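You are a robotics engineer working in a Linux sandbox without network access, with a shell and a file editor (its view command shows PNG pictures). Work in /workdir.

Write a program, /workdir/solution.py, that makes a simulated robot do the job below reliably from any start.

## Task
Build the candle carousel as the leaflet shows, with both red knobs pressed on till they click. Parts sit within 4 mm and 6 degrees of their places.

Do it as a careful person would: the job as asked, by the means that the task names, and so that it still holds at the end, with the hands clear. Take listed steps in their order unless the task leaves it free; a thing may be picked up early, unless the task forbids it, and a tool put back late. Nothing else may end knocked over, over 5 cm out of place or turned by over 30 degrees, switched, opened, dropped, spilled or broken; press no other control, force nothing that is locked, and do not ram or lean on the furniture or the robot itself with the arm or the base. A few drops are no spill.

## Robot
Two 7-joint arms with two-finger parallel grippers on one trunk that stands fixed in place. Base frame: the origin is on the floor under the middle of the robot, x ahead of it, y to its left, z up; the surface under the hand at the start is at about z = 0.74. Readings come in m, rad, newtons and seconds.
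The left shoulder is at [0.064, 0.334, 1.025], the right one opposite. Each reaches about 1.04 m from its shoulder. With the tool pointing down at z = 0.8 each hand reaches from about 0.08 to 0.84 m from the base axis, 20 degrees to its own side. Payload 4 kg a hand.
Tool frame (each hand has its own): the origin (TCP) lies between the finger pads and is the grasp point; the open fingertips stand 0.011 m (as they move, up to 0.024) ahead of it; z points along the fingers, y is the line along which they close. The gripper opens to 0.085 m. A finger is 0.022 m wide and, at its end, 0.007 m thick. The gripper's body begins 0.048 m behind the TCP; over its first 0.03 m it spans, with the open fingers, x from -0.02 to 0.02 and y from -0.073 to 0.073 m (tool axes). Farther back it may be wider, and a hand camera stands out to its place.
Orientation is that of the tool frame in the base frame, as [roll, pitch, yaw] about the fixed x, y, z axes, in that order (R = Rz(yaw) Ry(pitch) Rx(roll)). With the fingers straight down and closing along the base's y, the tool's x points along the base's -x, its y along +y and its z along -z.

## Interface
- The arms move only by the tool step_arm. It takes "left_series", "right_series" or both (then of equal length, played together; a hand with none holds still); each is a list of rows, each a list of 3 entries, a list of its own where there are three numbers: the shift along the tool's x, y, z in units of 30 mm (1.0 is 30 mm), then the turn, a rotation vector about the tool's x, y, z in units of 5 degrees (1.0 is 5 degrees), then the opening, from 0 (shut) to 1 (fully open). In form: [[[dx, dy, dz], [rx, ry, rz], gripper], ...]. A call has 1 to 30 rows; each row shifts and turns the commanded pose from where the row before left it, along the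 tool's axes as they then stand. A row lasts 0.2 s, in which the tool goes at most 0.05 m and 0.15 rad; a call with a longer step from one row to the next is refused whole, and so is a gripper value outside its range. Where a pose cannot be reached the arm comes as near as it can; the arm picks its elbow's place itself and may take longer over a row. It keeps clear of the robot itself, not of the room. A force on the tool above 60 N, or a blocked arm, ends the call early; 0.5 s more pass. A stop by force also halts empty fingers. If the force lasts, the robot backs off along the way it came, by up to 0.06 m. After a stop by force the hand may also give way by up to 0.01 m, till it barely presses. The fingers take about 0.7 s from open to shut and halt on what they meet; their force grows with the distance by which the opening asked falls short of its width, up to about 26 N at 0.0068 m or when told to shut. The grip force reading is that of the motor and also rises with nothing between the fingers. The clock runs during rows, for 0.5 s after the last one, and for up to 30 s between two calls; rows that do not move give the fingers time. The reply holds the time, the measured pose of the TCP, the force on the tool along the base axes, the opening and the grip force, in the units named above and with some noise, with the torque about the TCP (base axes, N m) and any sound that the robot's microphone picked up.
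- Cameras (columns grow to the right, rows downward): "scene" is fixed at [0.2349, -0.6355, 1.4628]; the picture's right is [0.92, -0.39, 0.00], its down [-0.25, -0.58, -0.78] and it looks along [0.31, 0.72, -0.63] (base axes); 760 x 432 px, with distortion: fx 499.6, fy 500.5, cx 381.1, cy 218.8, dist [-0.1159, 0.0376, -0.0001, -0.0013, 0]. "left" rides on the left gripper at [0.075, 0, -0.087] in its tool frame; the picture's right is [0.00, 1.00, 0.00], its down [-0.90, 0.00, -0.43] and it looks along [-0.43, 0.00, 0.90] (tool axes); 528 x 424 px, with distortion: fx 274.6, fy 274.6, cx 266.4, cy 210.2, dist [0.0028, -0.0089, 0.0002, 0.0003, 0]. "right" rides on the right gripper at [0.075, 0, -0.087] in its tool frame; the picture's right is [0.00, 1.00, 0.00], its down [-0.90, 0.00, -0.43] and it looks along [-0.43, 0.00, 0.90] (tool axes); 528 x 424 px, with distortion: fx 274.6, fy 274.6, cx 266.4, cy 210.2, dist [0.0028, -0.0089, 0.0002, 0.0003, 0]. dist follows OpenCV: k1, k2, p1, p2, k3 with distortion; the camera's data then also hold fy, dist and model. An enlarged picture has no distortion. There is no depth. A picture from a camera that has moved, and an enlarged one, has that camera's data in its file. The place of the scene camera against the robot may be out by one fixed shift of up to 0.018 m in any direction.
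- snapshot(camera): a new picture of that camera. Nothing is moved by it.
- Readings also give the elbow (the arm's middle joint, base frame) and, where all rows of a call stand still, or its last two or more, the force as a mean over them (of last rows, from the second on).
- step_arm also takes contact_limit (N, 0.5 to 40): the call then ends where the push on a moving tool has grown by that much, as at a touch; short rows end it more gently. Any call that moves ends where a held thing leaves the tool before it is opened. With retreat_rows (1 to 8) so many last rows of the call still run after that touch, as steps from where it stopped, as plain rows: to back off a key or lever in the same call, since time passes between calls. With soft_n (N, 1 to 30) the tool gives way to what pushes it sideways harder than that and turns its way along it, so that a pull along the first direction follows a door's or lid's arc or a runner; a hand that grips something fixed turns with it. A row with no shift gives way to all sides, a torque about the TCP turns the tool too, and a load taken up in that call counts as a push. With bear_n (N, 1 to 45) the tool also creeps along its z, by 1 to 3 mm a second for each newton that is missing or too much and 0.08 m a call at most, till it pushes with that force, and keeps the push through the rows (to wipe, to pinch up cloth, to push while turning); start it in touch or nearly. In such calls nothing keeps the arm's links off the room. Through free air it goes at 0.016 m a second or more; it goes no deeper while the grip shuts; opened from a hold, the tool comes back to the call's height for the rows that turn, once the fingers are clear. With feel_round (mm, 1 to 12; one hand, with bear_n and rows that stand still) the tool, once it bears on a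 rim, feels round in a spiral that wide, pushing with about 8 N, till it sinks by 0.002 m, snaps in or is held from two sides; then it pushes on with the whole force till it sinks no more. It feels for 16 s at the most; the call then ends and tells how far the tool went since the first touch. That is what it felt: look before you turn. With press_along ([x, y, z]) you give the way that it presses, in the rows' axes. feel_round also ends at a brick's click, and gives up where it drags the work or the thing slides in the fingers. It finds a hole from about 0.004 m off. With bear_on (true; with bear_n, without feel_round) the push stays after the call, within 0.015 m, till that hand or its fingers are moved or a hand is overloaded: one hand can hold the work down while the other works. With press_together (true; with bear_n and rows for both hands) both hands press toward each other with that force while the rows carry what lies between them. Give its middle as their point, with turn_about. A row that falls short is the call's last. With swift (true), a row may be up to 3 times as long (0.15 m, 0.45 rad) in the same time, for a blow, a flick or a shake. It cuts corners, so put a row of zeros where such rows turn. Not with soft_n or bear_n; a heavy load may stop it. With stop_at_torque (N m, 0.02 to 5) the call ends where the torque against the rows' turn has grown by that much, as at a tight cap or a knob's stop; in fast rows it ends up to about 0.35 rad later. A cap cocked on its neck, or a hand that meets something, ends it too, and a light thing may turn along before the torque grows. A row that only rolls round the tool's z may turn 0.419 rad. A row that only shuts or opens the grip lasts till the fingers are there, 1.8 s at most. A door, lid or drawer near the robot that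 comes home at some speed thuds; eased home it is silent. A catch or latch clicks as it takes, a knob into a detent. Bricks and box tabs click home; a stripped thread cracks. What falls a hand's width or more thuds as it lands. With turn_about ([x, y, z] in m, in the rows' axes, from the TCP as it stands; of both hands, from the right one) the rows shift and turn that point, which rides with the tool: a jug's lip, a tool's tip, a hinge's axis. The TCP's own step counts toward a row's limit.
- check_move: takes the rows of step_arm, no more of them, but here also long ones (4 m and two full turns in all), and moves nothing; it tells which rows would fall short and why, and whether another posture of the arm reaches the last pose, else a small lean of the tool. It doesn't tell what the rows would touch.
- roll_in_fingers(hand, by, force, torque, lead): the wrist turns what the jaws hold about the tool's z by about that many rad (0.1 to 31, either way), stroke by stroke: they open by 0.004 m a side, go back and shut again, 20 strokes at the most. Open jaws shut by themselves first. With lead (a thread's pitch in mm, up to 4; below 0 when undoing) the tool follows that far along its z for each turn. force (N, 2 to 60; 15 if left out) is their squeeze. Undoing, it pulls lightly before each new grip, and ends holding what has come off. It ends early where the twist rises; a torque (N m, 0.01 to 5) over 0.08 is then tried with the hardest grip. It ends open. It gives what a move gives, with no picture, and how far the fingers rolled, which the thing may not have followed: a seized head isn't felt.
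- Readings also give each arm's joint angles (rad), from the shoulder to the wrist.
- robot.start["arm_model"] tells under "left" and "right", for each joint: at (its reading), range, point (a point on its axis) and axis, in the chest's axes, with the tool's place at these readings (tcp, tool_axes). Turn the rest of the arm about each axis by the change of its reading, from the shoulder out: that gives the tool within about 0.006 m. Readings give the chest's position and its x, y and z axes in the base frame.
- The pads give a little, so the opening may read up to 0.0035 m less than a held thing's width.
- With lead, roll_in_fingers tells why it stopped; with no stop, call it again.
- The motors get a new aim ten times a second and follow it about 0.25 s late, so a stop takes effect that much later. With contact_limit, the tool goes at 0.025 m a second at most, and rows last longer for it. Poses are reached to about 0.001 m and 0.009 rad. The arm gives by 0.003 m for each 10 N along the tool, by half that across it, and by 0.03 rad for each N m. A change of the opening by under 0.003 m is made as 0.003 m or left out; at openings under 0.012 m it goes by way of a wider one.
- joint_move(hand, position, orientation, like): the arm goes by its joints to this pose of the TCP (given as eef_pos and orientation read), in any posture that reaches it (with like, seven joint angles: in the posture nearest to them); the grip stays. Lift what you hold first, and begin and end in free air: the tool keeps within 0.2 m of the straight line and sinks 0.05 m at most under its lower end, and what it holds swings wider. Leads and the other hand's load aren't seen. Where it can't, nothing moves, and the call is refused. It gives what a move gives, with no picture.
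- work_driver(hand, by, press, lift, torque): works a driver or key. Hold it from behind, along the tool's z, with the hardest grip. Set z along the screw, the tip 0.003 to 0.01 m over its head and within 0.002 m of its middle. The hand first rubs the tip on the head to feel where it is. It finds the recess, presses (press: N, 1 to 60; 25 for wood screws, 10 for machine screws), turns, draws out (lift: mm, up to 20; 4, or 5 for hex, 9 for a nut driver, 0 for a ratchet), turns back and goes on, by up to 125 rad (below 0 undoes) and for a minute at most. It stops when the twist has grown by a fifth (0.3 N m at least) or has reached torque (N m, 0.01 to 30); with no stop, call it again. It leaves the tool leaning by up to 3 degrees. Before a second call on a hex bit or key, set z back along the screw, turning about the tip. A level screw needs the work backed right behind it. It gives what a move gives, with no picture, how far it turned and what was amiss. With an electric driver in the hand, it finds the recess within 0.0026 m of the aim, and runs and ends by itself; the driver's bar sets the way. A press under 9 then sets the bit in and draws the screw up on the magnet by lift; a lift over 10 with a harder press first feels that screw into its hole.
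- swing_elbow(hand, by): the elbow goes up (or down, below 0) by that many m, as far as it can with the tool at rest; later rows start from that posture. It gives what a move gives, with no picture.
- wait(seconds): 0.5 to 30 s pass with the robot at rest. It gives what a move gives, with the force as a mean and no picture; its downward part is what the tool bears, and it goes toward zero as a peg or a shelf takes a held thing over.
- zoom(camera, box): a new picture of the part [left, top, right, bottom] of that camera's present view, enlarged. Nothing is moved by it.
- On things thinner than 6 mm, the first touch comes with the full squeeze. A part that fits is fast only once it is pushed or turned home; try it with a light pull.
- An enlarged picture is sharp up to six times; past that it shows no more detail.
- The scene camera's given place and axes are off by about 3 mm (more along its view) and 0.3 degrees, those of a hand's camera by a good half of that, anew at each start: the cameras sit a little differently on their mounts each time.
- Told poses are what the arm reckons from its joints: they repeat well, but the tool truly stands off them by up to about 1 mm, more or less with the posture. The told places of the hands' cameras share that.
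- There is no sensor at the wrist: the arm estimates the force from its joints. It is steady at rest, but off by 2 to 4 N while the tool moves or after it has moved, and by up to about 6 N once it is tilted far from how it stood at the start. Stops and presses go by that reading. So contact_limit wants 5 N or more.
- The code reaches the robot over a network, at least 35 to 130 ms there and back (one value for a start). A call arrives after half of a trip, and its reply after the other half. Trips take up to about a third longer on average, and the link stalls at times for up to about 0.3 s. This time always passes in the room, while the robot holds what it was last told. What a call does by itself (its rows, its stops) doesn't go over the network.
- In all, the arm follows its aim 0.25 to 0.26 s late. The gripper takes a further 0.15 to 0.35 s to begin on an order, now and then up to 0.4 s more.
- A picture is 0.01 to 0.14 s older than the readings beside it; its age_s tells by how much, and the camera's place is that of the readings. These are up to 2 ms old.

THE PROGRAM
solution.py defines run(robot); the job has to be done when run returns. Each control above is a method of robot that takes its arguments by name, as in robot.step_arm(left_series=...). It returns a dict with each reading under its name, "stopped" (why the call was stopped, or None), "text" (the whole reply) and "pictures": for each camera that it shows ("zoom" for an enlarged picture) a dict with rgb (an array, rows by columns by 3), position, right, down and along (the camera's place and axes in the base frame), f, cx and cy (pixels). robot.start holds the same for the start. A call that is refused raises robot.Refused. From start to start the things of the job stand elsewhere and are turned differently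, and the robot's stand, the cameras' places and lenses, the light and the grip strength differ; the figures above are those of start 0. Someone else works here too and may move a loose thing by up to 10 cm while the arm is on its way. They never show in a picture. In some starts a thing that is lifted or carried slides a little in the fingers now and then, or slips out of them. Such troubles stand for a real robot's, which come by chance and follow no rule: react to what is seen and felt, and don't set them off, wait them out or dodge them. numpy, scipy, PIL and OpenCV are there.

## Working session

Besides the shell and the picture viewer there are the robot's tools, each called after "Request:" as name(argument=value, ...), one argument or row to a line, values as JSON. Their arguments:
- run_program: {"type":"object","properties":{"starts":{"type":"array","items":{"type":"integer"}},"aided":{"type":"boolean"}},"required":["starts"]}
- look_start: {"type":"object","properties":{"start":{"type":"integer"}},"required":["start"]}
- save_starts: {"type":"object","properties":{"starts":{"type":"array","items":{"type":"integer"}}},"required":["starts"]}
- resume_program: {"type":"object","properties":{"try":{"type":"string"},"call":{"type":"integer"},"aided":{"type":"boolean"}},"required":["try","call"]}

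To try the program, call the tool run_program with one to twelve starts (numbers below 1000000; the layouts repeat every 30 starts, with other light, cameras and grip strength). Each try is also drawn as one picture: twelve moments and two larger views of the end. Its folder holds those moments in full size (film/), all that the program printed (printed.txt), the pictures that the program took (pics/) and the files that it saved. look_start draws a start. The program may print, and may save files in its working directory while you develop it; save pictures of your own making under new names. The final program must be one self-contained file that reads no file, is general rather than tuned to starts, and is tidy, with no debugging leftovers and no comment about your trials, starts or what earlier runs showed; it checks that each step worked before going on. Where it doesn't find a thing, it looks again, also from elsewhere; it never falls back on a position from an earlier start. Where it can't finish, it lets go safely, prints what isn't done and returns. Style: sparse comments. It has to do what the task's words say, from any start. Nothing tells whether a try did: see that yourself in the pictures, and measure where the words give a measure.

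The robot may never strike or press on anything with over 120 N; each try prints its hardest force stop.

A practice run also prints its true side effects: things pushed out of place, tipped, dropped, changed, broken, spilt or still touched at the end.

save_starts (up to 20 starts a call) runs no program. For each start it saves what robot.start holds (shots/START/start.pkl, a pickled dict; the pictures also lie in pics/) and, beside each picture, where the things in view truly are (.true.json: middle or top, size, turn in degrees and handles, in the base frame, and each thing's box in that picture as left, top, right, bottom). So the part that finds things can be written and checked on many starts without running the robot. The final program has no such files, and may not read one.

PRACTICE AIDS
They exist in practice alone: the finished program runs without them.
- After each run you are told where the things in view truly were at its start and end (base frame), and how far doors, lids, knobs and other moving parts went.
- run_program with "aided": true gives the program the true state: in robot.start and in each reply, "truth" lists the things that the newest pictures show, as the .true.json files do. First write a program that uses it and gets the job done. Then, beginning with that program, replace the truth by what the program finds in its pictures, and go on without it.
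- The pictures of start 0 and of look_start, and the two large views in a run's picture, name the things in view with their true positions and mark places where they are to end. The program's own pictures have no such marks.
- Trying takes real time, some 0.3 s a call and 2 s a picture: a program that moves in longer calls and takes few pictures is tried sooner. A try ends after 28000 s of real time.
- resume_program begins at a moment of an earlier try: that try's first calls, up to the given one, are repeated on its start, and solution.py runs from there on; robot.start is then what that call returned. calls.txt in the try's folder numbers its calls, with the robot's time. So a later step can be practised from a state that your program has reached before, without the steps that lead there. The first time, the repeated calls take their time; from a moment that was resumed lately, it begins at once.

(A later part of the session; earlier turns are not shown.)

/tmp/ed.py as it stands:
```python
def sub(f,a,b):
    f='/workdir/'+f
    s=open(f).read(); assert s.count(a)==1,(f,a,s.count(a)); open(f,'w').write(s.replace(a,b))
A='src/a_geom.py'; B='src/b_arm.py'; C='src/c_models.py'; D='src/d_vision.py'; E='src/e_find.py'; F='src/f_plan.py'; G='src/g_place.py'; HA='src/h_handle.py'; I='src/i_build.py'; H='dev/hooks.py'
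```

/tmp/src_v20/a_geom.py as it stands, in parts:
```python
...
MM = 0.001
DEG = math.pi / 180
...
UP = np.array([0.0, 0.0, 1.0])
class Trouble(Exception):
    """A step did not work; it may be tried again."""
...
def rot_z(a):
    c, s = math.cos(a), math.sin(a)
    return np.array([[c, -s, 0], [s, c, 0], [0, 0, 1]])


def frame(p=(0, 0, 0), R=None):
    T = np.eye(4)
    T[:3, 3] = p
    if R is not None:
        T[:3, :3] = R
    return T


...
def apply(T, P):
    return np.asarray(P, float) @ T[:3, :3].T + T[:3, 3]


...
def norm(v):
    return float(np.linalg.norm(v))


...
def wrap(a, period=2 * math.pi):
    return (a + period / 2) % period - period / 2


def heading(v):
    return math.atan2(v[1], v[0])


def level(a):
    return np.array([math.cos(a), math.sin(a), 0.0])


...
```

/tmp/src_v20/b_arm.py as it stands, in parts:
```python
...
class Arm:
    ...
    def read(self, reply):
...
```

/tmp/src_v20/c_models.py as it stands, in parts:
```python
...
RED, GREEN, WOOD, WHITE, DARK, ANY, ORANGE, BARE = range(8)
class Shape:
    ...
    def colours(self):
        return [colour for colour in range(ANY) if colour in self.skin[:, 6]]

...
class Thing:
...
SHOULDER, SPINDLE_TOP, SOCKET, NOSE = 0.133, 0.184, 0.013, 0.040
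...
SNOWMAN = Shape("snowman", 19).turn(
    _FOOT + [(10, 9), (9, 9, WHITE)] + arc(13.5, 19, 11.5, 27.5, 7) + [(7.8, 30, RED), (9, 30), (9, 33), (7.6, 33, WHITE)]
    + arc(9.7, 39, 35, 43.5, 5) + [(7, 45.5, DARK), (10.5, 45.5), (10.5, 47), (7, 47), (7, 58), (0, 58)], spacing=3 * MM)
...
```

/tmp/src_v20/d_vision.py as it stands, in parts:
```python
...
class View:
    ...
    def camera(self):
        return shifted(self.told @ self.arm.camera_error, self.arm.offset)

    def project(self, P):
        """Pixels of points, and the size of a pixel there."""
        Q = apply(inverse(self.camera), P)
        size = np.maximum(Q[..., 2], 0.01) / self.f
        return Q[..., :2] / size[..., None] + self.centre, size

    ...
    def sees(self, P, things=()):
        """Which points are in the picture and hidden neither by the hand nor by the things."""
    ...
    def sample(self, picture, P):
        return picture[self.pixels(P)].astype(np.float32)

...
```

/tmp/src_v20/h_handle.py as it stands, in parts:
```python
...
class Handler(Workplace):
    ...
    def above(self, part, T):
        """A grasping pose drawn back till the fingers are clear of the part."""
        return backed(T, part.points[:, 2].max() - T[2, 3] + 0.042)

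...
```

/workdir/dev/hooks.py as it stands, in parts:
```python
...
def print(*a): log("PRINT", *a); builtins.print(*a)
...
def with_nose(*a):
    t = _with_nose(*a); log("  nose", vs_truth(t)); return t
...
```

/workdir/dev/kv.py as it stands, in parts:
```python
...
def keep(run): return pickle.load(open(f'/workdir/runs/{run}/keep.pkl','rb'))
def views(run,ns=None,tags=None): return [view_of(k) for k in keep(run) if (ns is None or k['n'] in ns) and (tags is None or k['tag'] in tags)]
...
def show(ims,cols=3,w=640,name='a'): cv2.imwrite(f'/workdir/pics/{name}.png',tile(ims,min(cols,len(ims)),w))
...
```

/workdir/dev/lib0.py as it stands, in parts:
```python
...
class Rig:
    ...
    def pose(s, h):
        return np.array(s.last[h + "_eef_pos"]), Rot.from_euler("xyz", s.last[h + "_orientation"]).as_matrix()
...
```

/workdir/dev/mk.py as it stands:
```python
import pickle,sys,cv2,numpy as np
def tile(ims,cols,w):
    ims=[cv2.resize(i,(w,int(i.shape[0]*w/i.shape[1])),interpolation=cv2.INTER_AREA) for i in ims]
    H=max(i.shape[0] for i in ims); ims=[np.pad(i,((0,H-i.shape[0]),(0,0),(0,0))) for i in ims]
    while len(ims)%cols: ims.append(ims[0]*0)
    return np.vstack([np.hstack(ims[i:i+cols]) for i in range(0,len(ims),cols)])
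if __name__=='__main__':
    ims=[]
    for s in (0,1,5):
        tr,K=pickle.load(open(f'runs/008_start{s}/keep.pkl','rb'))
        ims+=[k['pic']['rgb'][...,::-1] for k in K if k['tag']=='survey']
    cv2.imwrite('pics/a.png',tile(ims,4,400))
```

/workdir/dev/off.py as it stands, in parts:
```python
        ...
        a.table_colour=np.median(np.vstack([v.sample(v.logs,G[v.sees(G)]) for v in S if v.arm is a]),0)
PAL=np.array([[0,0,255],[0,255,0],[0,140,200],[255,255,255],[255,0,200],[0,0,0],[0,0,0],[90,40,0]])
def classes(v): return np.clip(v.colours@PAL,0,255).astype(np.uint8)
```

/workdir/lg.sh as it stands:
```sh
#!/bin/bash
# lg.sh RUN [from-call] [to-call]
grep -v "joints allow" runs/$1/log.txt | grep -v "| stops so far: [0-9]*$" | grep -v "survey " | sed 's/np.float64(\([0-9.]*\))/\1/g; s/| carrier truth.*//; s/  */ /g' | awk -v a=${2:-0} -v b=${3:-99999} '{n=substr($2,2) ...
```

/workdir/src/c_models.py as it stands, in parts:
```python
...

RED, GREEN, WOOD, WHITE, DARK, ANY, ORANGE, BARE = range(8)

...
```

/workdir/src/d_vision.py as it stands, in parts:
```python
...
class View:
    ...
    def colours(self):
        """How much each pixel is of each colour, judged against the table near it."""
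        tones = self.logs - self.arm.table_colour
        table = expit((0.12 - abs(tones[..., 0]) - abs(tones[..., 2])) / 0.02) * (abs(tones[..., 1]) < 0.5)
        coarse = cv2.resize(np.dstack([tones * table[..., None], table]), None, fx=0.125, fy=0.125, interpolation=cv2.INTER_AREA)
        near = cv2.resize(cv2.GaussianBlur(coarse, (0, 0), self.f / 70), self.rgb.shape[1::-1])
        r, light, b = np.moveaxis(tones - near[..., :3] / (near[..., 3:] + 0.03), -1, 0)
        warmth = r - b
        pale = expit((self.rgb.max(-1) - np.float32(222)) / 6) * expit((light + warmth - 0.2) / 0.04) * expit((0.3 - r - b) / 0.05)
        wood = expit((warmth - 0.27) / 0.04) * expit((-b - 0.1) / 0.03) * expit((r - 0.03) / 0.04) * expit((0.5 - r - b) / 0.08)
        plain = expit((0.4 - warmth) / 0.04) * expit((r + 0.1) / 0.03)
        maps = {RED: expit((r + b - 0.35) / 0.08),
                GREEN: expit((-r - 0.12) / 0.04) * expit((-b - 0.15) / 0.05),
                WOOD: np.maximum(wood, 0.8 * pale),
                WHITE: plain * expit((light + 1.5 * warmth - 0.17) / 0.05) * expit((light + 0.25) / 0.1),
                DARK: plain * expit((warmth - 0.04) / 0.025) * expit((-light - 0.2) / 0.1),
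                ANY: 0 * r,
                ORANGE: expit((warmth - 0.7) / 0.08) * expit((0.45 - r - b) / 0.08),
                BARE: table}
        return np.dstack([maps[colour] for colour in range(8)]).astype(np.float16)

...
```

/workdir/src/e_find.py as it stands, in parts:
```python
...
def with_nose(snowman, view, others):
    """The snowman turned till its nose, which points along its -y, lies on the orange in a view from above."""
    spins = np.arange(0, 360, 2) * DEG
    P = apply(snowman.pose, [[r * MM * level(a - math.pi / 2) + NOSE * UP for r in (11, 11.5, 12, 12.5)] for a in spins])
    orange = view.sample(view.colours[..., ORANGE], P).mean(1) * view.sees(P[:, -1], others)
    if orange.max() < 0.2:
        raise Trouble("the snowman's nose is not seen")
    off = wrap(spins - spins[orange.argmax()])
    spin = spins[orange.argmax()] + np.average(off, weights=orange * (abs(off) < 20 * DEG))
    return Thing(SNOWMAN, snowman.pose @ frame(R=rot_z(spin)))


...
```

```bash
cd /workdir; W=190 ./lg.sh 025_start48 | grep -v -E "creep|jaws|cal " | tail -42; cat dev/kv.py | head -60
```

```text
 236.0 #110 PRINT the snowman has slipped out of the fingers; going at it again
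 286.6 #143 read_spin 0.94 truth d[-3.4 -3. -1. ] tilt 0.0/0 yaw 123/122
 286.6 #143 locate snowman 13 sure 0.51 (array([558.6, -27.5, 773.2]), 'truth d[-2.3 -2.7 -0.4] tilt 87.8/88 yaw -163/-167')
 333.4 #160 locate snowman 18 sure 0.52 (array([558.6, -27.6, 773.2]), 'truth d[-2.3 -2.8 -0.4] tilt 87.8/88 yaw -156/-167')
 333.4 #160 built check turntable 0.94 [ 0.2 -0. 0.1]
 333.4 #160 SURVEY changed: [] views 44
 347.9 #163 confirm turntable 0.99 moved [ 0.2 -0.3 -0.1] 0.3 deg truth d[-3.2 -3.3 -1.2] tilt 0.1/0 yaw 122/122
 347.9 #163 plan snowman right tilt 75 cost 0.74 goal 0 w27 cpu 0.4
 347.9 #163 plan snowman None cpu 0.6
 347.9 #163 plan snowman left tilt -75 cost 4.05 goal 1 w21 cpu 0.2
 361.4 #169 confirm snowman 0.91 moved [0.3 0.2 0.2] 0.7 deg truth d[-2.1 -2.6 -0.1] tilt 87.2/88 yaw -152/-167
 375.7 #178 measure snowman [0.9, 0.91] in hand [-0.8 0.5 1.5] [-0.1 2. -0.2] carrier [0. 0. 0.] 0.0 off seat [-0.4 2.2 21. ] truth d[-2.3 -3. 0. ] tilt 2.3/2 yaw -75/-108 | carrier 
 377.2 #180 measure snowman [0.91, 0.9] in hand [ 0.1 -0. 0.1] [-0. -0. -0.] carrier [0. 0. 0.] 0.0 off seat [-0.5 0.1 7.4] truth d[-2.6 -2.7 -0.6] tilt 0.4/1 yaw -75/-108 | carrier 
 383.2 #186 confirm snowman 0.9 moved [-0.1 -0.9 0. ] 0.0 deg truth d[-2.1 -2.9 0. ] tilt 0.0/0 yaw -75/-108
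 383.2 #186 RELAY snowman True
 383.2 #186 PRINT the snowman had to be righted; going at it again
 393.2 #190 STRAIGHTENED left [ 0.7 1.4 1. 1.3 0.2 1.1 -1.9] [ 0. 0.2 0.1 1.5 -0. 1.4 0. ]
 399.6 #194 confirm turntable 0.99 moved [ 0.3 -0.5 0.1] 0.1 deg truth d[-3. -3.5 -0.9] tilt 0.1/0 yaw 122/122
 408.1 #199 confirm snowman 0.91 moved [-0.6 0.5 0. ] 0.0 deg truth d[-2.8 -2.4 0. ] tilt 0.0/0 yaw -75/-108
 408.1 #199 nose truth d[-2.8 -2.4 0. ] tilt 0.0/0 yaw -108/-108
 408.1 #199 plan snowman left tilt -0 cost 0.00 goal 0 w27 cpu 0.0
 408.1 #199 plan snowman left tilt 35 cost 0.68 goal 2 w27 cpu 3.6
 408.1 #199 plan turntable left tilt -0 cost 0.06 goal 0 w6 cpu 0.0
 431.6 #211 read_spin 0.96 truth d[-2.4 -3. -1. ] tilt 0.0/0 yaw 153/152
 431.6 #211 SPUN 239 truth d[-2.4 -3. -1. ] tilt 0.0/0 yaw 153/152
 442.4 #216 confirm snowman 0.88 moved [ 0.9 -0.3 -0. ] 0.0 deg truth d[-1.9 -2.7 0. ] tilt 0.0/0 yaw -108/-108
 457.2 #224 measure snowman [0.88, 0.88, 0.88, 0.86] in hand [ 0.1 -0.1 -0.8] [ 0. -1.1 -0. ] carrier [0.1 0.1 0.2] -0.0 off seat [ 1. -0.1 28.2] truth d[-2.4 -2.7 0.9] tilt 1.2/0 yaw 153/15
 458.8 #226 measure snowman [0.9, 0.9, 0.85, 0.82] in hand [-0.2 0.3 0. ] [ 0. -0.4 -0. ] carrier [ 0.2 -0.1 0.2] -0.1 off seat [ 0.8 0.2 13.7] truth d[-2.5 -3. 0.5] tilt 0.3/1 yaw 153/152 
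 465.9 #232 confirm snowman 0.9 moved [0.4 0.3 0.4] 0.5 deg truth d[-2.9 -3. 0.1] tilt 0.5/0 yaw 153/152
 472.9 #236 confirm snowman 0.88 moved [-0.3 -0.2 0. ] 0.0 deg truth d[-3.1 -3.1 0.1] tilt 0.5/0 yaw 153/152
 472.9 #236 ! seat the snowman's nose is not seen 
 472.9 #236 PRINT the snowman's nose is not seen; going at it again
 477.6 #240 confirm turntable 0.99 moved [-0.4 0.2 -0.2] 0.1 deg truth d[-2.4 -2.8 -0.9] tilt 0.1/0 yaw 153/152
 481.8 #244 confirm snowman 0.87 moved [-0. 0.1 -0. ] 0.0 deg truth d[-3.2 -3. 0.1] tilt 0.5/0 yaw 153/152
 481.8 #244 PRINT the snowman's nose is not seen; going at it again
 485.7 #248 confirm turntable 0.99 moved [-0.3 0.1 -0.3] 0.1 deg truth d[-2.4 -2.8 -0.9] tilt 0.1/0 yaw 153/152
 489.9 #252 confirm snowman 0.86 moved [0. 0.2 0. ] 0.0 deg truth d[-3.1 -2.8 0.1] tilt 0.5/0 yaw 153/152
 489.9 #252 PRINT the snowman's nose is not seen; going at it again
 493.8 #256 confirm turntable 0.99 moved [-0.3 0.2 -0.3] 0.1 deg truth d[-2.5 -2.7 -0.9] tilt 0.1/0 yaw 153/152
 498.0 #260 confirm snowman 0.88 moved [-0.2 -0. -0. ] 0.0 deg truth d[-3.4 -2.8 0.1] tilt 0.5/0 yaw 153/152
 498.0 #260 PRINT Stopping: the snowman's nose is not seen. Not done: a fan is not in place; a pillar is not in place; a pillar is not in place; a bridge is not in place; a tealight is not i
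 503.5 #263 END cpu 82 rss 491
import pickle,sys,glob,time
exec(''.join(open(f).read() for f in sorted(glob.glob('/workdir/src/[a-i]_*.py'))))
from mk import tile
np.set_printoptions(precision=2,suppress=True,linewidth=200)
SH={s.name:s for s in (BASE,TURNTABLE,BRIDGE,TREE,SNOWMAN,TEALIGHT,PILLAR,KNOB,FAN,BLOCK)}
NAMES={'carousel base':BASE,'carousel turntable':TURNTABLE,'turned fir tree':TREE,'turned snowman':SNOWMAN,'carousel pillar':PILLAR,'carousel bridge':BRIDGE,'carousel fan':FAN,'carousel tealight':TEALIGHT,'ball knob':KNOB,'spindle block':BLOCK}
class FA: pass
def view_of(k):
    a=FA(); a.name=k['hand']; a.pose=k['pose']; a.width=k['width']; a.camera_error,a.offset,a.table_colour=k['cal']
    p=k['pic']; T=p['told']
    v=View(dict(rgb=cv2.imdecode(p['rgb'],1),f=p['f'],cx=p['centre'][0],cy=p['centre'][1],right=T[:3,0],down=T[:3,1],along=T[:3,2],position=T[:3,3]),a)
    v.k=k; v.n=k['n']; v.tag=k['tag']; v.things=[Thing(SH[n],P) for n,P in k['things']]
    v.held=v.things[k['held']] if k['held'] is not None else None; v.built=v.things[:k['nbuilt']]
    return v
def keep(run): return pickle.load(open(f'/workdir/runs/{run}/keep.pkl','rb'))
def views(run,ns=None,tags=None): return [view_of(k) for k in keep(run) if (ns is None or k['n'] in ns) and (tags is None or k['tag'] in tags)]
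def draw(v,things=None,others=(),sc=1,text=True):
    things=v.things if things is None else things
    im=cv2.resize(v.rgb[...,::-1],None,fx=sc,fy=sc,interpolation=cv2.INTER_CUBIC).copy()
    for t in things:
        P,n=v.edges_of([t],[o for o in [*things,*others] if o is not t])
        if len(P)==0: continue
        off,m=v.match(P,n,0.2*MM); uv,size=v.project(P)
        for (x,y),o,mm,z in zip(uv,off,m,size):
            ok=mm>0.25 and abs(o)<max(0.45*MM,1.2*z)
            cv2.circle(im,(int(((x+0.5)*sc-0.5)*16),int(((y+0.5)*sc-0.5)*16)),14,(0,255,0) if ok else (255,0,255),-1,cv2.LINE_AA,4)
    if text: cv2.putText(im,f'{v.n} {v.tag} {v.arm.name[0]}',(8,24),0,0.8,(0,255,255),2)
    return im
PAL=np.array([[0,0,255],[0,255,0],[0,140,200],[255,255,255],[255,0,200],[0,0,0],[255,255,0],[90,40,0]])
def classes(v): return np.clip(v.colours@PAL,0,255).astype(np.uint8)
def show(ims,cols=3,w=640,name='a'): cv2.imwrite(f'/workdir/pics/{name}.png',tile(ims,min(cols,len(ims)),w))
if __name__=='__main__':
    ims=[]
    for a in sys.argv[1:]:
        if a.startswith('-'): continue
        run,ns=a.split(':')
        if ns=='': print([(k['n'],k['tag']) for k in keep(run)]); continue
        for v in views(run,set(map(int,ns.split(',')))):
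            ims.append(draw(v,[] if '-raw' in sys.argv else None,sc=2))
            if '-c' in sys.argv: ims.append(classes(v))
    if ims: show(ims,2 if len(ims)<=4 else 3,900 if len(ims)<=4 else 640)
```

```bash
cd /workdir && python3 dev/kv.py 025_start48:199,236 -c -raw
```

```text
(no output)
```

View /workdir/pics/a.png

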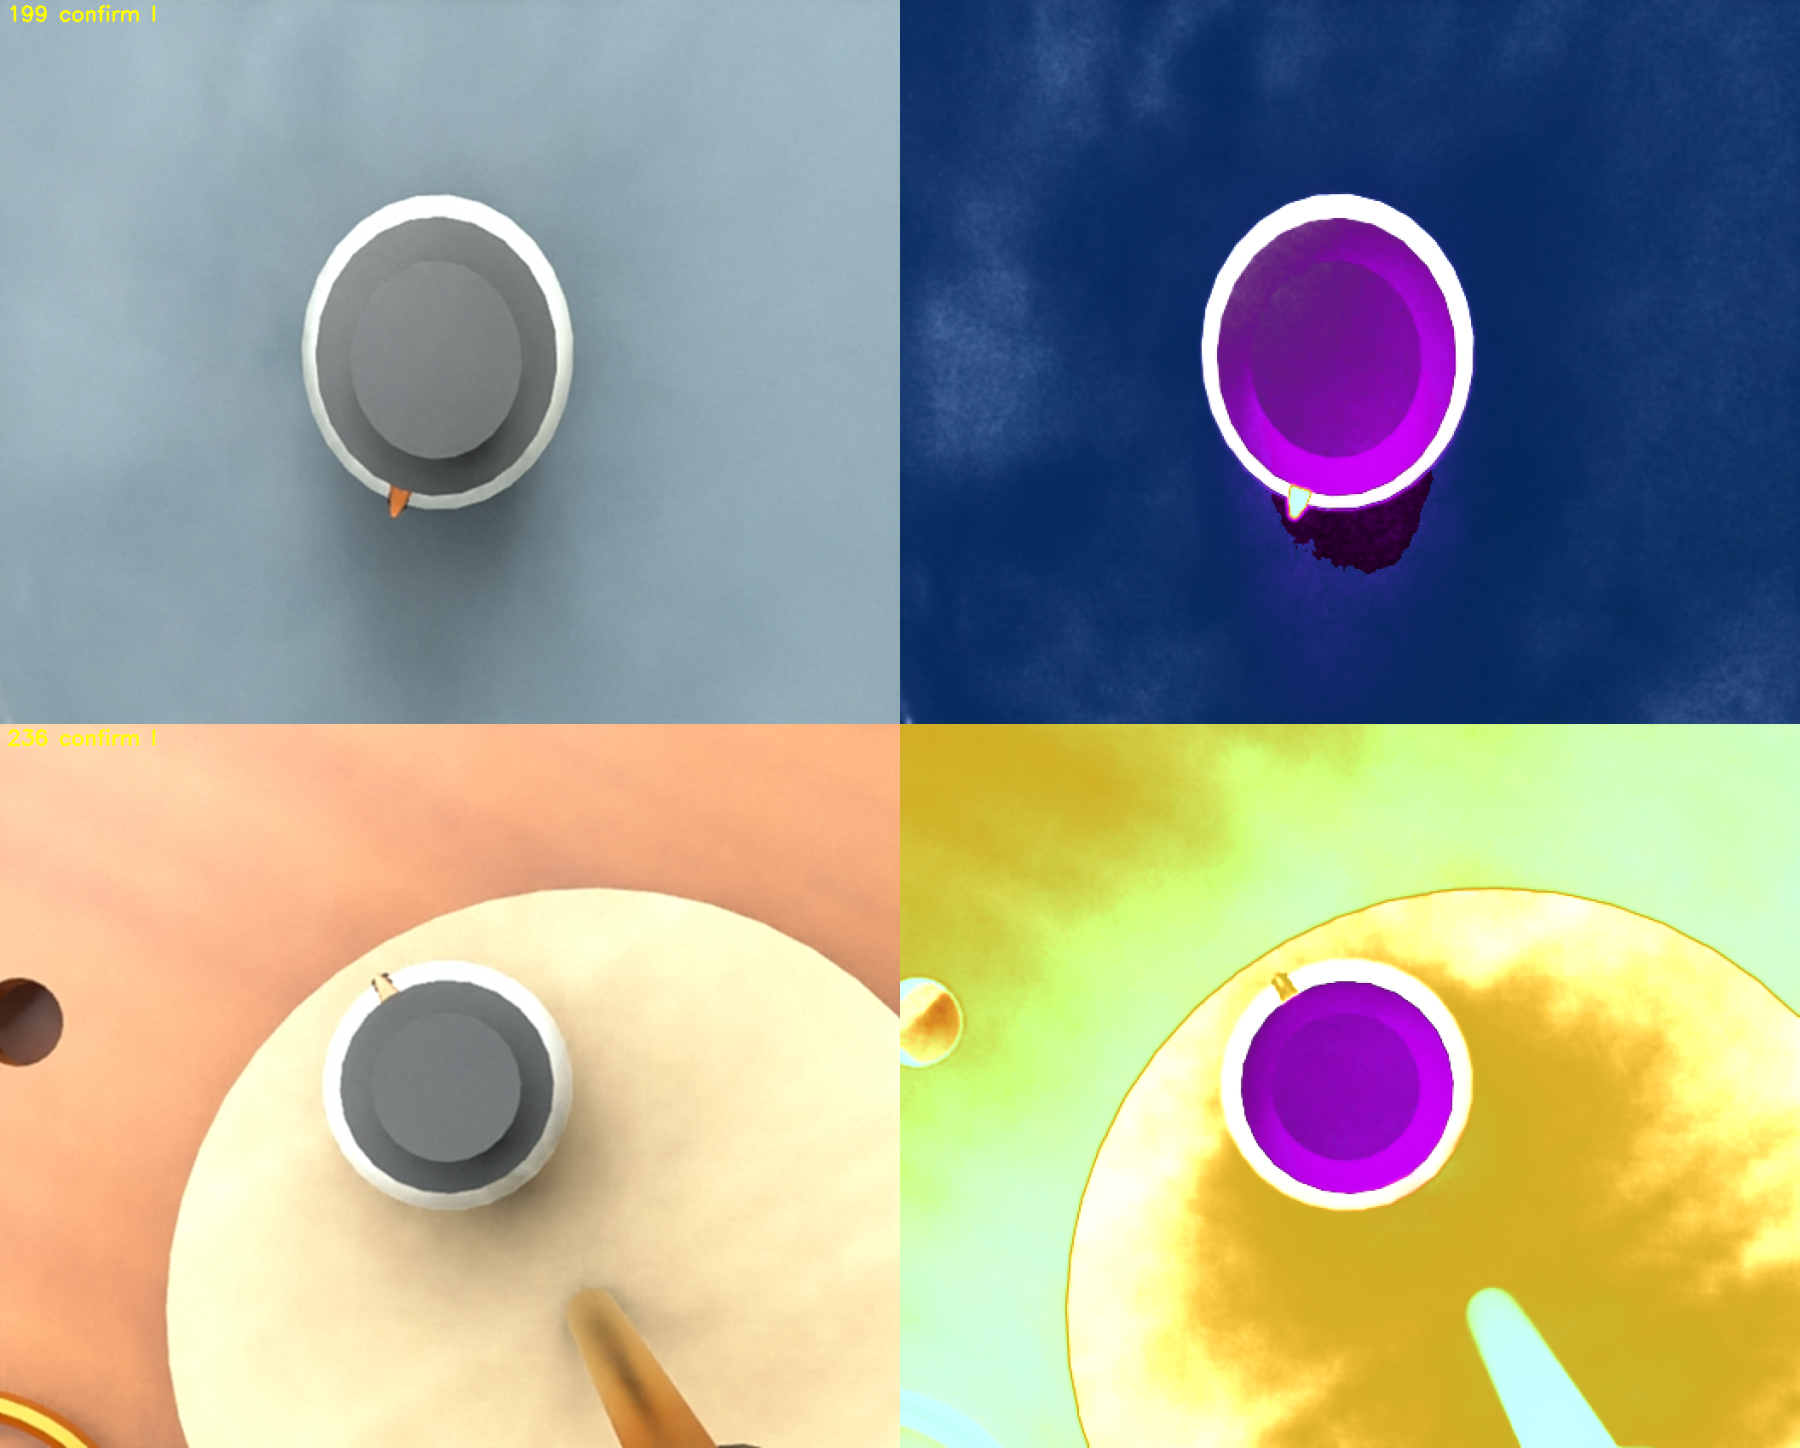

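```bash
cd /workdir && cat dev/u1.py | head -20; cat > dev/n2.py <<'E'
from u1 import *
import re,os
def nose2(snowman, view, others):
    spins = np.arange(0, 360, 2) * DEG
    P = apply(snowman.pose, [[r * MM * level(a - math.pi / 2) + NOSE * UP for r in (11, 11.5, 12, 12.5)] for a in spins])
    warmth = view.sample(view.logs, P).mean(1) @ [1, 0, -1]
    glow = (warmth - np.maximum(np.roll(warmth, 8), np.roll(warmth, -8))) * view.sees(P[:, -1], others)
    off = wrap(spins - spins[glow.argmax()])
    spin = spins[glow.argmax()] + np.average(off, weights=np.maximum(glow - glow.max() / 3, 0) * (abs(off) < 16 * DEG))
    return Thing(SNOWMAN, snowman.pose @ frame(R=rot_z(spin))), glow.max(), glow[abs(off)>25*DEG].max()
for f in sorted(glob.glob('/workdir/runs/01[5-9]_*/keep.pkl')+glob.glob('/workdir/runs/02*/keep.pkl')):
    run=f.split('/')[3]; L=open(f.replace('keep.pkl','log.txt')).read()
    ns={int(n) for n in re.findall(r'#(\d+) +nose',L)}|{int(n) for n in re.findall(r"#(\d+) PRINT the snowman's nose",L)}
    out=[]
    for v in views(run,ns):
        s=[t for t in v.things if t.shape is SNOWMAN][0]; o=[t for t in v.things if t is not s]
        x=[x for x in v.k['truth'] if x['name']=='turned snowman']
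        if not x: continue
        t,a,b=nose2(s,v,o); e=wrap(heading(t.pose[:3,0])-x[0]['yaw']*DEG)/DEG
        try: e0=wrap(heading(with_nose(s,v,o).pose[:3,0])-x[0]['yaw']*DEG)/DEG
        except Trouble: e0=99
        out.append('%.2f/%.2f e%.1f (%.1f)'%(a,b,e,e0))
    print(run,' | '.join(out),flush=True)
E
OMP_NUM_THREADS=1 python3 dev/n2.py
```

```text
from kv import *
def truth_of(vs,shape,near):
    c=[x for v in vs for x in v.k['truth'] if NAMES.get(x['name']) is shape]
    return min(c,key=lambda x:norm(np.array(x['centre'])-near)) if c else None
def report(t,vs):
    if t is None: return 'none'
    mid=t.at(t.shape.edges[:,2].max()/2); x=truth_of(vs,t.shape,mid)
    return '%s lean %.0f az %.0f | err %s tilt %s'%((mid*1000).round(),angle(t.pose[:3,2],UP)/DEG,heading(t.pose[:3,2])/DEG,x and ((mid-x['centre'])*1000).round(1),x and x['tilt'])
def survey_views(run,after):
    K=keep(run); out=[]
    for k in K:
        if k['n']>after:
            if k['tag'] not in('overview','circle') and out: break
            if k['tag'] in('overview','circle'):
                if k['tag']=='overview' and out and (out[-1]['tag']=='circle' or len(out)>=8): break
                out.append(k)
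    return [view_of(k) for k in out]
def area_of(vs):
    W=Workplace.__new__(Workplace); ov=[v for v in vs if v.tag=='overview']; W.arms=[]; W.read_table(ov); return (0.402,0.765,W.edge-1.2,W.edge)
CASES=[('021_start45',153,TREE),('021_start46',206,PILLAR),('021_start47',88,SNOWMAN),('021_start47',261,TEALIGHT),('021_start47',302,TEALIGHT),('021_start48',105,SNOWMAN),('021_start49',139,SNOWMAN),
015_start30 1.20/0.01 e0.5 (0.7) | 1.08/0.02 e-0.3 (-0.2) | 1.03/0.03 e-0.6 (-0.5)
015_start31 0.97/0.02 e0.5 (0.1) | 0.73/0.04 e0.4 (0.7)
015_start32 1.03/0.02 e-0.5 (-0.2) | 1.06/0.03 e-0.1 (-0.1)
015_start33 1.21/0.01 e-0.4 (-0.2) | 1.04/0.03 e0.3 (0.4)
015_start36 1.09/0.02 e0.6 (0.1) | 1.12/0.02 e-0.5 (-0.5)
015_start38 1.07/0.02 e-0.7 (-0.3) | 1.05/0.03 e0.3 (-0.3)
015_start43 1.16/0.02 e0.5 (0.6) | 1.07/0.03 e-0.1 (0.0)
015_start44 1.10/0.01 e0.2 (0.1) | 1.04/0.03 e-0.8 (-0.9)
017_start34 0.99/0.02 e-1.5 (-1.3) | 1.17/0.02 e0.1 (-0.1)
017_start35 
017_start37 1.25/0.01 e-1.1 (-0.2) | 0.63/0.03 e1.3 (1.8)
017_start39 1.22/0.02 e-0.7 (-0.6)
017_start40 1.17/0.02 e-0.4 (-0.6) | 0.74/0.02 e1.9 (2.4)
017_start41 
021_start45 1.13/0.02 e-0.1 (-0.0) | 1.04/0.03 e0.6 (0.6)
021_start46 1.19/0.01 e0.0 (0.0) | 0.96/0.02 e-0.3 (-0.4)
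021_start47 0.86/0.02 e-0.0 (-0.1) | 1.04/0.02 e-0.5 (-0.1) | 1.04/0.03 e0.6 (0.5)
021_start48 1.14/0.01 e0.7 (0.3)
021_start49 1.12/0.03 e-0.3 (-0.3) | 1.17/0.02 e0.6 (0.3)
022_start45 1.12/0.02 e-0.1 (-0.2) | 1.05/0.02 e0.7 (0.5)
022_start47 0.89/0.02 e0.6 (0.5)
022_start60 1.07/0.02 e0.2 (0.3) | 1.17/0.01 e-0.3 (-0.3) | 1.15/0.02 e0.2 (0.2) | 1.11/0.02 e0.1 (0.2)
024_start65 1.20/0.02 e-0.3 (-0.2) | 1.03/0.04 e0.1 (0.2)
024_start67 1.08/0.02 e-1.3 (-0.9) | 0.62/0.02 e0.7 (1.3)
024_start69 1.30/0.02 e-0.4 (-0.0) | 1.11/0.02 e0.2 (-0.1)
024_start71 1.12/0.01 e-0.2 (-0.2) | 1.08/0.03 e-0.3 (-0.2)
024_start74 1.02/0.02 e-0.2 (-0.3) | 1.02/0.03 e-1.0 (-1.1)
025_start45 1.12/0.01 e-0.2 (-0.3) | 1.04/0.02 e0.6 (0.5) | 1.06/0.01 e-1.4 (-0.8) | 1.01/0.02 e0.8 (0.6)
025_start47 0.92/0.02 e0.1 (0.0) | 1.01/0.02 e0.9 (0.3)
025_start48 1.14/0.02 e0.6 (0.2) | 1.14/0.01 e0.0 (0.0) | 0.34/0.05 e-0.3 (99.0) | 0.32/0.03 e-0.0 (99.0) | 0.32/0.03 e0.0 (99.0)
025_start49 1.19/0.05 e0.1 (0.1) | 1.14/0.02 e-0.3 (-0.3) | 1.29/0.02 e0.2 (-0.0) | 1.07/0.03 e0.8 (-0.0)
```

```bash
cd /workdir && W=200 ./lg.sh 025_start47 | grep -v -E "jaws|cal " | awk '/SEATED bridge/{f=1} f' | head -90
```

```text
 754.3 #371 SEATED bridge
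 754.3 #371 SPUN 0 truth d[ 0. 1.5 -1.1] tilt 0.0/0 yaw -87/-87
 788.8 #390 LEAN truth d[-0. 1.8 -0.3] tilt 0.0/0 yaw 0/-149
 788.8 #390 plan knob right tilt -0 cost 0.00 goal 0 w22 cpu 0.0
 788.8 #390 plan knob right tilt 15 cost 0.06 goal 9 w22 cpu 0.0
 794.7 #393 confirm knob 0.96 moved [-0.4 -0.6 0. ] 0.0 deg truth d[-0.4 1.1 -0.3] tilt 0.0/0 yaw 0/-149
 797.7 #395 creep False off [ 0. -0.3 0.2] dF [-0.5 -0.1 -1. ]
 799.1 #396 creep False off [ 0.4 -0.5 0.4] dF [-0.4 -0.8 -0.1]
 803.5 #399 DROP near 75 mm, height 13
 808.1 #400 reply step_arm fake drop | heard: thud / FAKE left the tool
 808.1 #400 ! drive the knob has slipped out of the fingers 
 808.1 #400 ! lower the knob has slipped out of the fingers 
 808.1 #400 ! seat the knob has slipped out of the fingers 
 808.1 #400 PRINT the knob has slipped out of the fingers; going at it again
 852.6 #431 read_spin 0.81 truth d[ 0.3 1.6 -0.8] tilt 0.0/0 yaw -87/-87
 852.6 #431 locate knob 13 sure 0.62 (array([658. , -82. , 751.5]), 'truth d[0. 3.9 0.1] tilt 19.8/82 yaw -90/-5')
 896.2 #448 locate knob 19 sure 0.63 (array([657.8, -82.6, 752.6]), 'truth d[-0.2 3.3 1.3] tilt 25.0/82 yaw -68/-5')
 896.2 #448 built check turntable 0.91 [ 0.1 -0.1 -0. ]
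 896.2 #448 built check snowman 0.78 [-0.4 -0.2 0.6]
 896.2 #448 built check tree 0.73 [ 0.2 -0. 0.7]
 896.2 #448 built check tealight 0.74 [-0.6 0.4 0.4]
 896.2 #448 built check tealight 0.80 [-0.3 -0.7 0.2]
 896.2 #448 built check pillar 0.89 [-0.1 0.2 -0. ]
 896.2 #448 built check pillar 0.86 [-0.2 0. 0. ]
 896.2 #448 built check bridge 0.93 [ 0. 0.4 -0.2]
 896.2 #448 SURVEY changed: [] views 115
 896.2 #448 SPUN 0 truth d[ 0.3 1.6 -0.8] tilt 0.0/0 yaw -87/-87
 934.4 #463 LEAN truth d[0.1 2.5 1.1] tilt 0.0/82 yaw -0/-5
 934.4 #463 plan knob right tilt 15 cost 0.06 goal 0 w22 cpu 0.1
 934.4 #463 plan knob right tilt 15 cost 0.06 goal 7 w22 cpu 0.1
 942.1 #466 STRAIGHTENED right [ 0.4 1. 0.7 0.4 -0.7 1.9 -1.1] [ 0. 0.2 0. 1.5 -0. 1.4 0. ]
 948.5 #469 confirm knob 0.86 moved [ 0. 0.1 -0. ] 0.0 deg truth d[0.1 2.6 1.1] tilt 0.0/82 yaw 0/-5
 951.5 #471 creep False off [ 0.4 -0.7 0. ] dF [ 2.2 -0.4 -0.8]
 952.7 #472 creep False off [ 0. -0.4 0.1] dF [-0.4 0.6 -0.2]
 960.7 #478 measure knob [0.93, 0.93, 0.87] in hand [-2.2 0.1 2.9] [ 0.4 -2. -0.1] carrier [ 0.2 -0.3 -0.2] 0.1 off seat [-0.6 3.5 30. ] truth d[-0.2 5.5 -1.4] tilt 1.9/81 yaw 18/13 
 962.4 #480 measure knob [0.93, 0.93, 0.87] in hand [0.3 0.1 0.2] [ 0.4 -0.9 -0.1] carrier [-0. -0.2 0. ] -0.0 off seat [ 0.2 0.2 16.7] truth d[ 0.4 5.1 -1.7] tilt 1.2/80 yaw 18/15 
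 965.9 #482 creep False off [0.7 0.7 6.4] dF [ 0.1 -1.2 6.6]
 968.3 #485 measure knob [0.93, 0.93, 0.88] in hand [ 0.1 0.1 -0.6] [ 0.3 -0.5 -0.1] carrier [-0.1 0. -0. ] -0.0 off seat [ 0.4 0.1 17.6] truth d[-0.5 4.2 -0.8] tilt 0.6/79 yaw 18/16 
 971.9 #487 reply step_arm stopped in row 8 (right hand): the force on the tool changed by as much as | 
 971.9 #487 creep True off [0.7 0.7 7. ] dF [-1.3 0.6 1. ]
 974.3 #490 measure knob [0.93, 0.93, 0.88] in hand [-0.2 -0.3 0.2] [ 0.2 0.2 -0. ] carrier [ 0.2 0.2 -0.1] 0.0 off seat [-0.5 0. 16.7] truth d[-0. 4.5 -1.7] tilt 0.4/78 yaw 18/16 
 978.1 #492 reply step_arm stopped in row 8 (right hand): the force on the tool changed by as much as | 
 978.1 #492 creep True off [-0.4 0. 6.8] dF [0.3 0.4 0.3]
 980.5 #495 measure knob [0.93, 0.93, 0.88] in hand [-0. 0. -0.] [ 0.2 -0.8 -0.1] carrier [-0.3 -0.1 -0.2] -0.0 off seat [-0.3 0.1 17.1] truth d[-0.2 4.3 -1.6] tilt 0.8/79 yaw 18/15 
 984.4 #497 reply step_arm stopped in row 8 (right hand): the force on the tool changed by as much as | 
 984.4 #497 creep True off [0.7 0.6 7. ] dF [0.7 1. 0.1]
 986.7 #500 measure knob [0.93, 0.93, 0.89] in hand [ 0.3 0.1 -0.1] [ 0.1 0.8 -0. ] carrier [ 0.1 -0.1 0.2] 0.0 off seat [-1. -0.4 16.4] truth d[ 0.3 5. -1.1] tilt 0.9/78 yaw 17/16 
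 990.4 #502 reply step_arm stopped in row 8 (right hand): the force on the tool changed by as much as | 
 990.4 #502 creep True off [-0. 0.5 6.8] dF [-1. -0.3 -0.9]
 992.7 #505 measure knob [0.93, 0.93, 0.88] in hand [-0.2 0.2 0.2] [0.1 0.8 0. ] carrier [-0.2 -0. 0.1] 0.0 off seat [-0.1 0.1 16.8] truth d[ 0.1 4.5 -1.6] tilt 0.8/79 yaw 18/15 
 996.4 #507 reply step_arm stopped in row 8 (right hand): the force on the tool changed by as much as | 
 996.4 #507 creep True off [0.9 0.1 6.7] dF [ 0.8 -0.4 0.8]
 997.8 #508 ! lower the knob does not go into its place 
1005.4 #511 creep False off [-0.8 -0.2 -0.1] dF [ 0.9 1.3 -1. ]
1009.5 #514 ! seat the knob does not go into its place 
1009.5 #514 PRINT the knob does not go into its place; going at it again
1009.5 #514 SPUN 0 truth d[ 0.3 1.1 -1. ] tilt 0.0/0 yaw -87/-87
1044.7 #534 LEAN truth d[-0.1 2.9 1.1] tilt 0.0/82 yaw -0/-6
1044.7 #534 plan knob right tilt 15 cost 0.06 goal 0 w22 cpu 0.1
1044.7 #534 plan knob right tilt 15 cost 0.10 goal 6 w22 cpu 0.1
1054.2 #540 look_round True knob [656.4 -84.8 740. ] truth d[ 0.4 4.2 -0.4] tilt 0.0/82 yaw -0/-6
1054.2 #540 ! confirm the knob is not where it was expected [0.58, 0.58, 0.72, 0.71]
1054.2 #540 ! grasp the knob is not where it was expected 
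1054.2 #540 ! seat the knob is not where it was expected 
1054.2 #540 PRINT the knob is not where it was expected; going at it again
1054.2 #540 SPUN 0 truth d[ 0.3 1.1 -1. ] tilt 0.0/0 yaw -87/-87
1083.4 #556 LEAN truth d[-0.2 2.9 1. ] tilt 0.0/82 yaw 0/-6
1083.4 #556 plan knob right tilt 15 cost 0.06 goal 0 w22 cpu 0.1
1083.4 #556 plan knob right tilt -25 cost 0.57 goal 7 w22 cpu 0.4
1096.2 #562 look_round True knob [655.8 -86.4 740. ] truth d[-0.2 2.6 -0.4] tilt 0.0/82 yaw 0/-6
1096.2 #562 ! confirm the knob is not where it was expected [0.53, 0.53, 0.62, 0.66]
1096.2 #562 ! grasp the knob is not where it was expected 
1096.2 #562 ! seat the knob is not where it was expected 
1096.2 #562 PRINT the knob is not where it was expected; going at it again
1096.2 #562 SPUN 0 truth d[ 0.3 1.1 -1. ] tilt 0.0/0 yaw -87/-87
1121.3 #575 LEAN truth d[-0.1 2.7 1.1] tilt 0.0/82 yaw 0/-6
1121.3 #575 plan knob right tilt 15 cost 0.06 goal 0 w22 cpu 0.1
1121.3 #575 plan knob right tilt -25 cost 0.58 goal 6 w22 cpu 0.4
1130.8 #578 confirm knob 0.62 moved [-0.4 -0.4 0. ] 0.0 deg truth d[-0.5 2.3 1.1] tilt 0.0/82 yaw 0/-6
1133.7 #580 creep False off [-0. -0.3 0. ] dF [0.6 0.4 0.2]
1134.9 #581 creep False off [-0. 0.2 0.1] dF [-0.4 0.1 0. ]
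1144.3 #587 measure knob [0.63, 0.65, 0.65, 0.65, 0.65, 0.61, 0.89] in hand [ 3. -0.8 -2.9] [0.1 2.1 0.1] carrier [-0.3 0.4 0.1] -0.0 off seat [-1.3 0.8 35.8] truth d[-0.3 3. 4.5] tilt 2.1/83 yaw 3/-3
1146.0 #589 measure knob [0.65, 0.65, 0.71, 0.65, 0.67, 0.67, 0.89] in hand [-0.2 0.3 0.2] [0.2 0.1 0.1] carrier [ 0.3 0.1 -0. ] -0.0 off seat [-0.7 0.2 16.8] truth d[-0.5 3.8 4.4] tilt 0.1/81 yaw 3/-
1149.0 #591 reply step_arm stopped in row 5 (right hand): the force on the tool changed by as much as | 
1149.0 #591 creep True off [ 0.3 0.1 12.5] dF [ 1.2 -1. -0.4]
1151.0 #594 measure knob [0.76, 0.76, 0.9] in hand [-0.3 -0.5 0.1] [-0.1 -0.6 -0.1] carrier [-0.3 -0.1 0.1] 0.0 off seat [ 0. -0.1 16.5] truth d[-0.2 3.5 4.3] tilt 0.6/82 yaw 3/-1 
1153.8 #596 reply step_arm stopped in row 5 (right hand): the force on the tool changed by as much as | 
1153.8 #596 creep True off [ 0.8 -0.4 12. ] dF [-0.3 0. -0.4]
1155.8 #599 measure knob [0.71, 0.71, 0.73, 0.73, 0.62, 0.71, 0.9] in hand [ 0.3 0. -0.1] [0. 0.6 0. ] carrier [-0.2 0.3 0.1] 0.0 off seat [-0.7 -0.3 17. ] truth d[-1. 3.4 4.9] tilt 0.2/82 yaw 3/-2 
1158.9 #601 reply step_arm stopped in row 6 (right hand): the force on the tool changed by as much as | 
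```

```bash
cd /workdir && PYTHONPATH=/tmp python3 - <<'E'
from ed import *
sub(E,'''    """The snowman turned till its nose, which points along its -y, lies on the orange in a view from above."""''','''    """The snowman turned till its nose, which points along its -y, lies on the warmest spot round it in a view from above."""''')
sub(E,'''    orange = view.sample(view.colours[..., ORANGE], P).mean(1) * view.sees(P[:, -1], others)
    if orange.max() < 0.2:
        raise Trouble("the snowman's nose is not seen")
    off = wrap(spins - spins[orange.argmax()])
    spin = spins[orange.argmax()] + np.average(off, weights=orange * (abs(off) < 20 * DEG))
''','''    warmth = view.sample(view.logs, P).mean(1) @ [1, 0, -1]
    glow = (warmth - np.maximum(np.roll(warmth, 8), np.roll(warmth, -8))) * view.sees(P[:, -1], others)
    if glow.max() < 0.12:
        raise Trouble("the snowman's nose is not seen")
    off = wrap(spins - spins[glow.argmax()])
    spin = spins[glow.argmax()] + np.average(off, weights=np.maximum(glow - glow.max() / 3, 0) * (abs(off) < 16 * DEG))
''')
sub(D,'''                ORANGE: expit((warmth - 0.7) / 0.08) * expit((0.45 - r - b) / 0.08),
''','')
sub(D,'for colour in range(8)]','for colour in sorted(maps)]')
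sub(C,'RED, GREEN, WOOD, WHITE, DARK, ANY, ORANGE, BARE = range(8)','RED, GREEN, WOOD, WHITE, DARK, ANY, BARE = range(7)')
sub('dev/kv.py','[0,0,0],[255,255,0],[90,40,0]]','[0,0,0],[90,40,0]]')
E
cat > dev/k1.py <<'E'
from u1 import *
run,a,b=sys.argv[1],int(sys.argv[2]),int(sys.argv[3])
vs=[v for v in views(run,set(range(a,b+1))) if v.tag=='circle']
ims=[]
for v in vs:
    h,w=v.rgb.shape[:2]
    x=[x for x in v.k['truth'] if x['name']=='ball knob']
    c=min(x,key=lambda x:norm(v.project(np.array([x['centre']]))[0][0]-[w/2,h/2]))
    u,vv=v.project(np.array([c['centre']]))[0][0].astype(int); r=90
    ims.append(cv2.resize(np.pad(v.rgb[...,::-1],((r,r),(r,r),(0,0)))[vv:vv+2*r,u:u+2*r],(500,500),interpolation=cv2.INTER_CUBIC))
    print(v.n,v.camera[:3,3],c['centre'],c['tilt'],c['yaw'])
show(ims,5,380)
E
python3 dev/k1.py 025_start47 432 464
```

```text
435 [ 0.7  -0.06  1.07] [0.658, -0.086, 0.751] 82 -5.0
438 [ 0.66 -0.08  1.11] [0.658, -0.086, 0.751] 82 -5.0
440 [0.63 0.06 1.08] [0.658, -0.086, 0.751] 82 -5.0
442 [ 0.41 -0.    1.05] [0.658, -0.086, 0.751] 82 -5.0
446 [ 0.54 -0.31  1.05] [0.658, -0.086, 0.751] 82 -5.0
448 [ 0.74 -0.2   1.08] [0.658, -0.086, 0.751] 82 -5.0
451 [ 0.7  -0.06  1.07] [0.658, -0.086, 0.751] 82 -5.0
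453 [ 0.66 -0.08  1.11] [0.658, -0.086, 0.751] 82 -5.0
455 [0.63 0.06 1.08] [0.658, -0.086, 0.751] 82 -5.0
457 [ 0.41 -0.    1.05] [0.658, -0.086, 0.751] 82 -5.0
460 [ 0.54 -0.31  1.05] [0.658, -0.086, 0.751] 82 -5.0
463 [ 0.74 -0.2   1.08] [0.658, -0.086, 0.751] 82 -5.0
```

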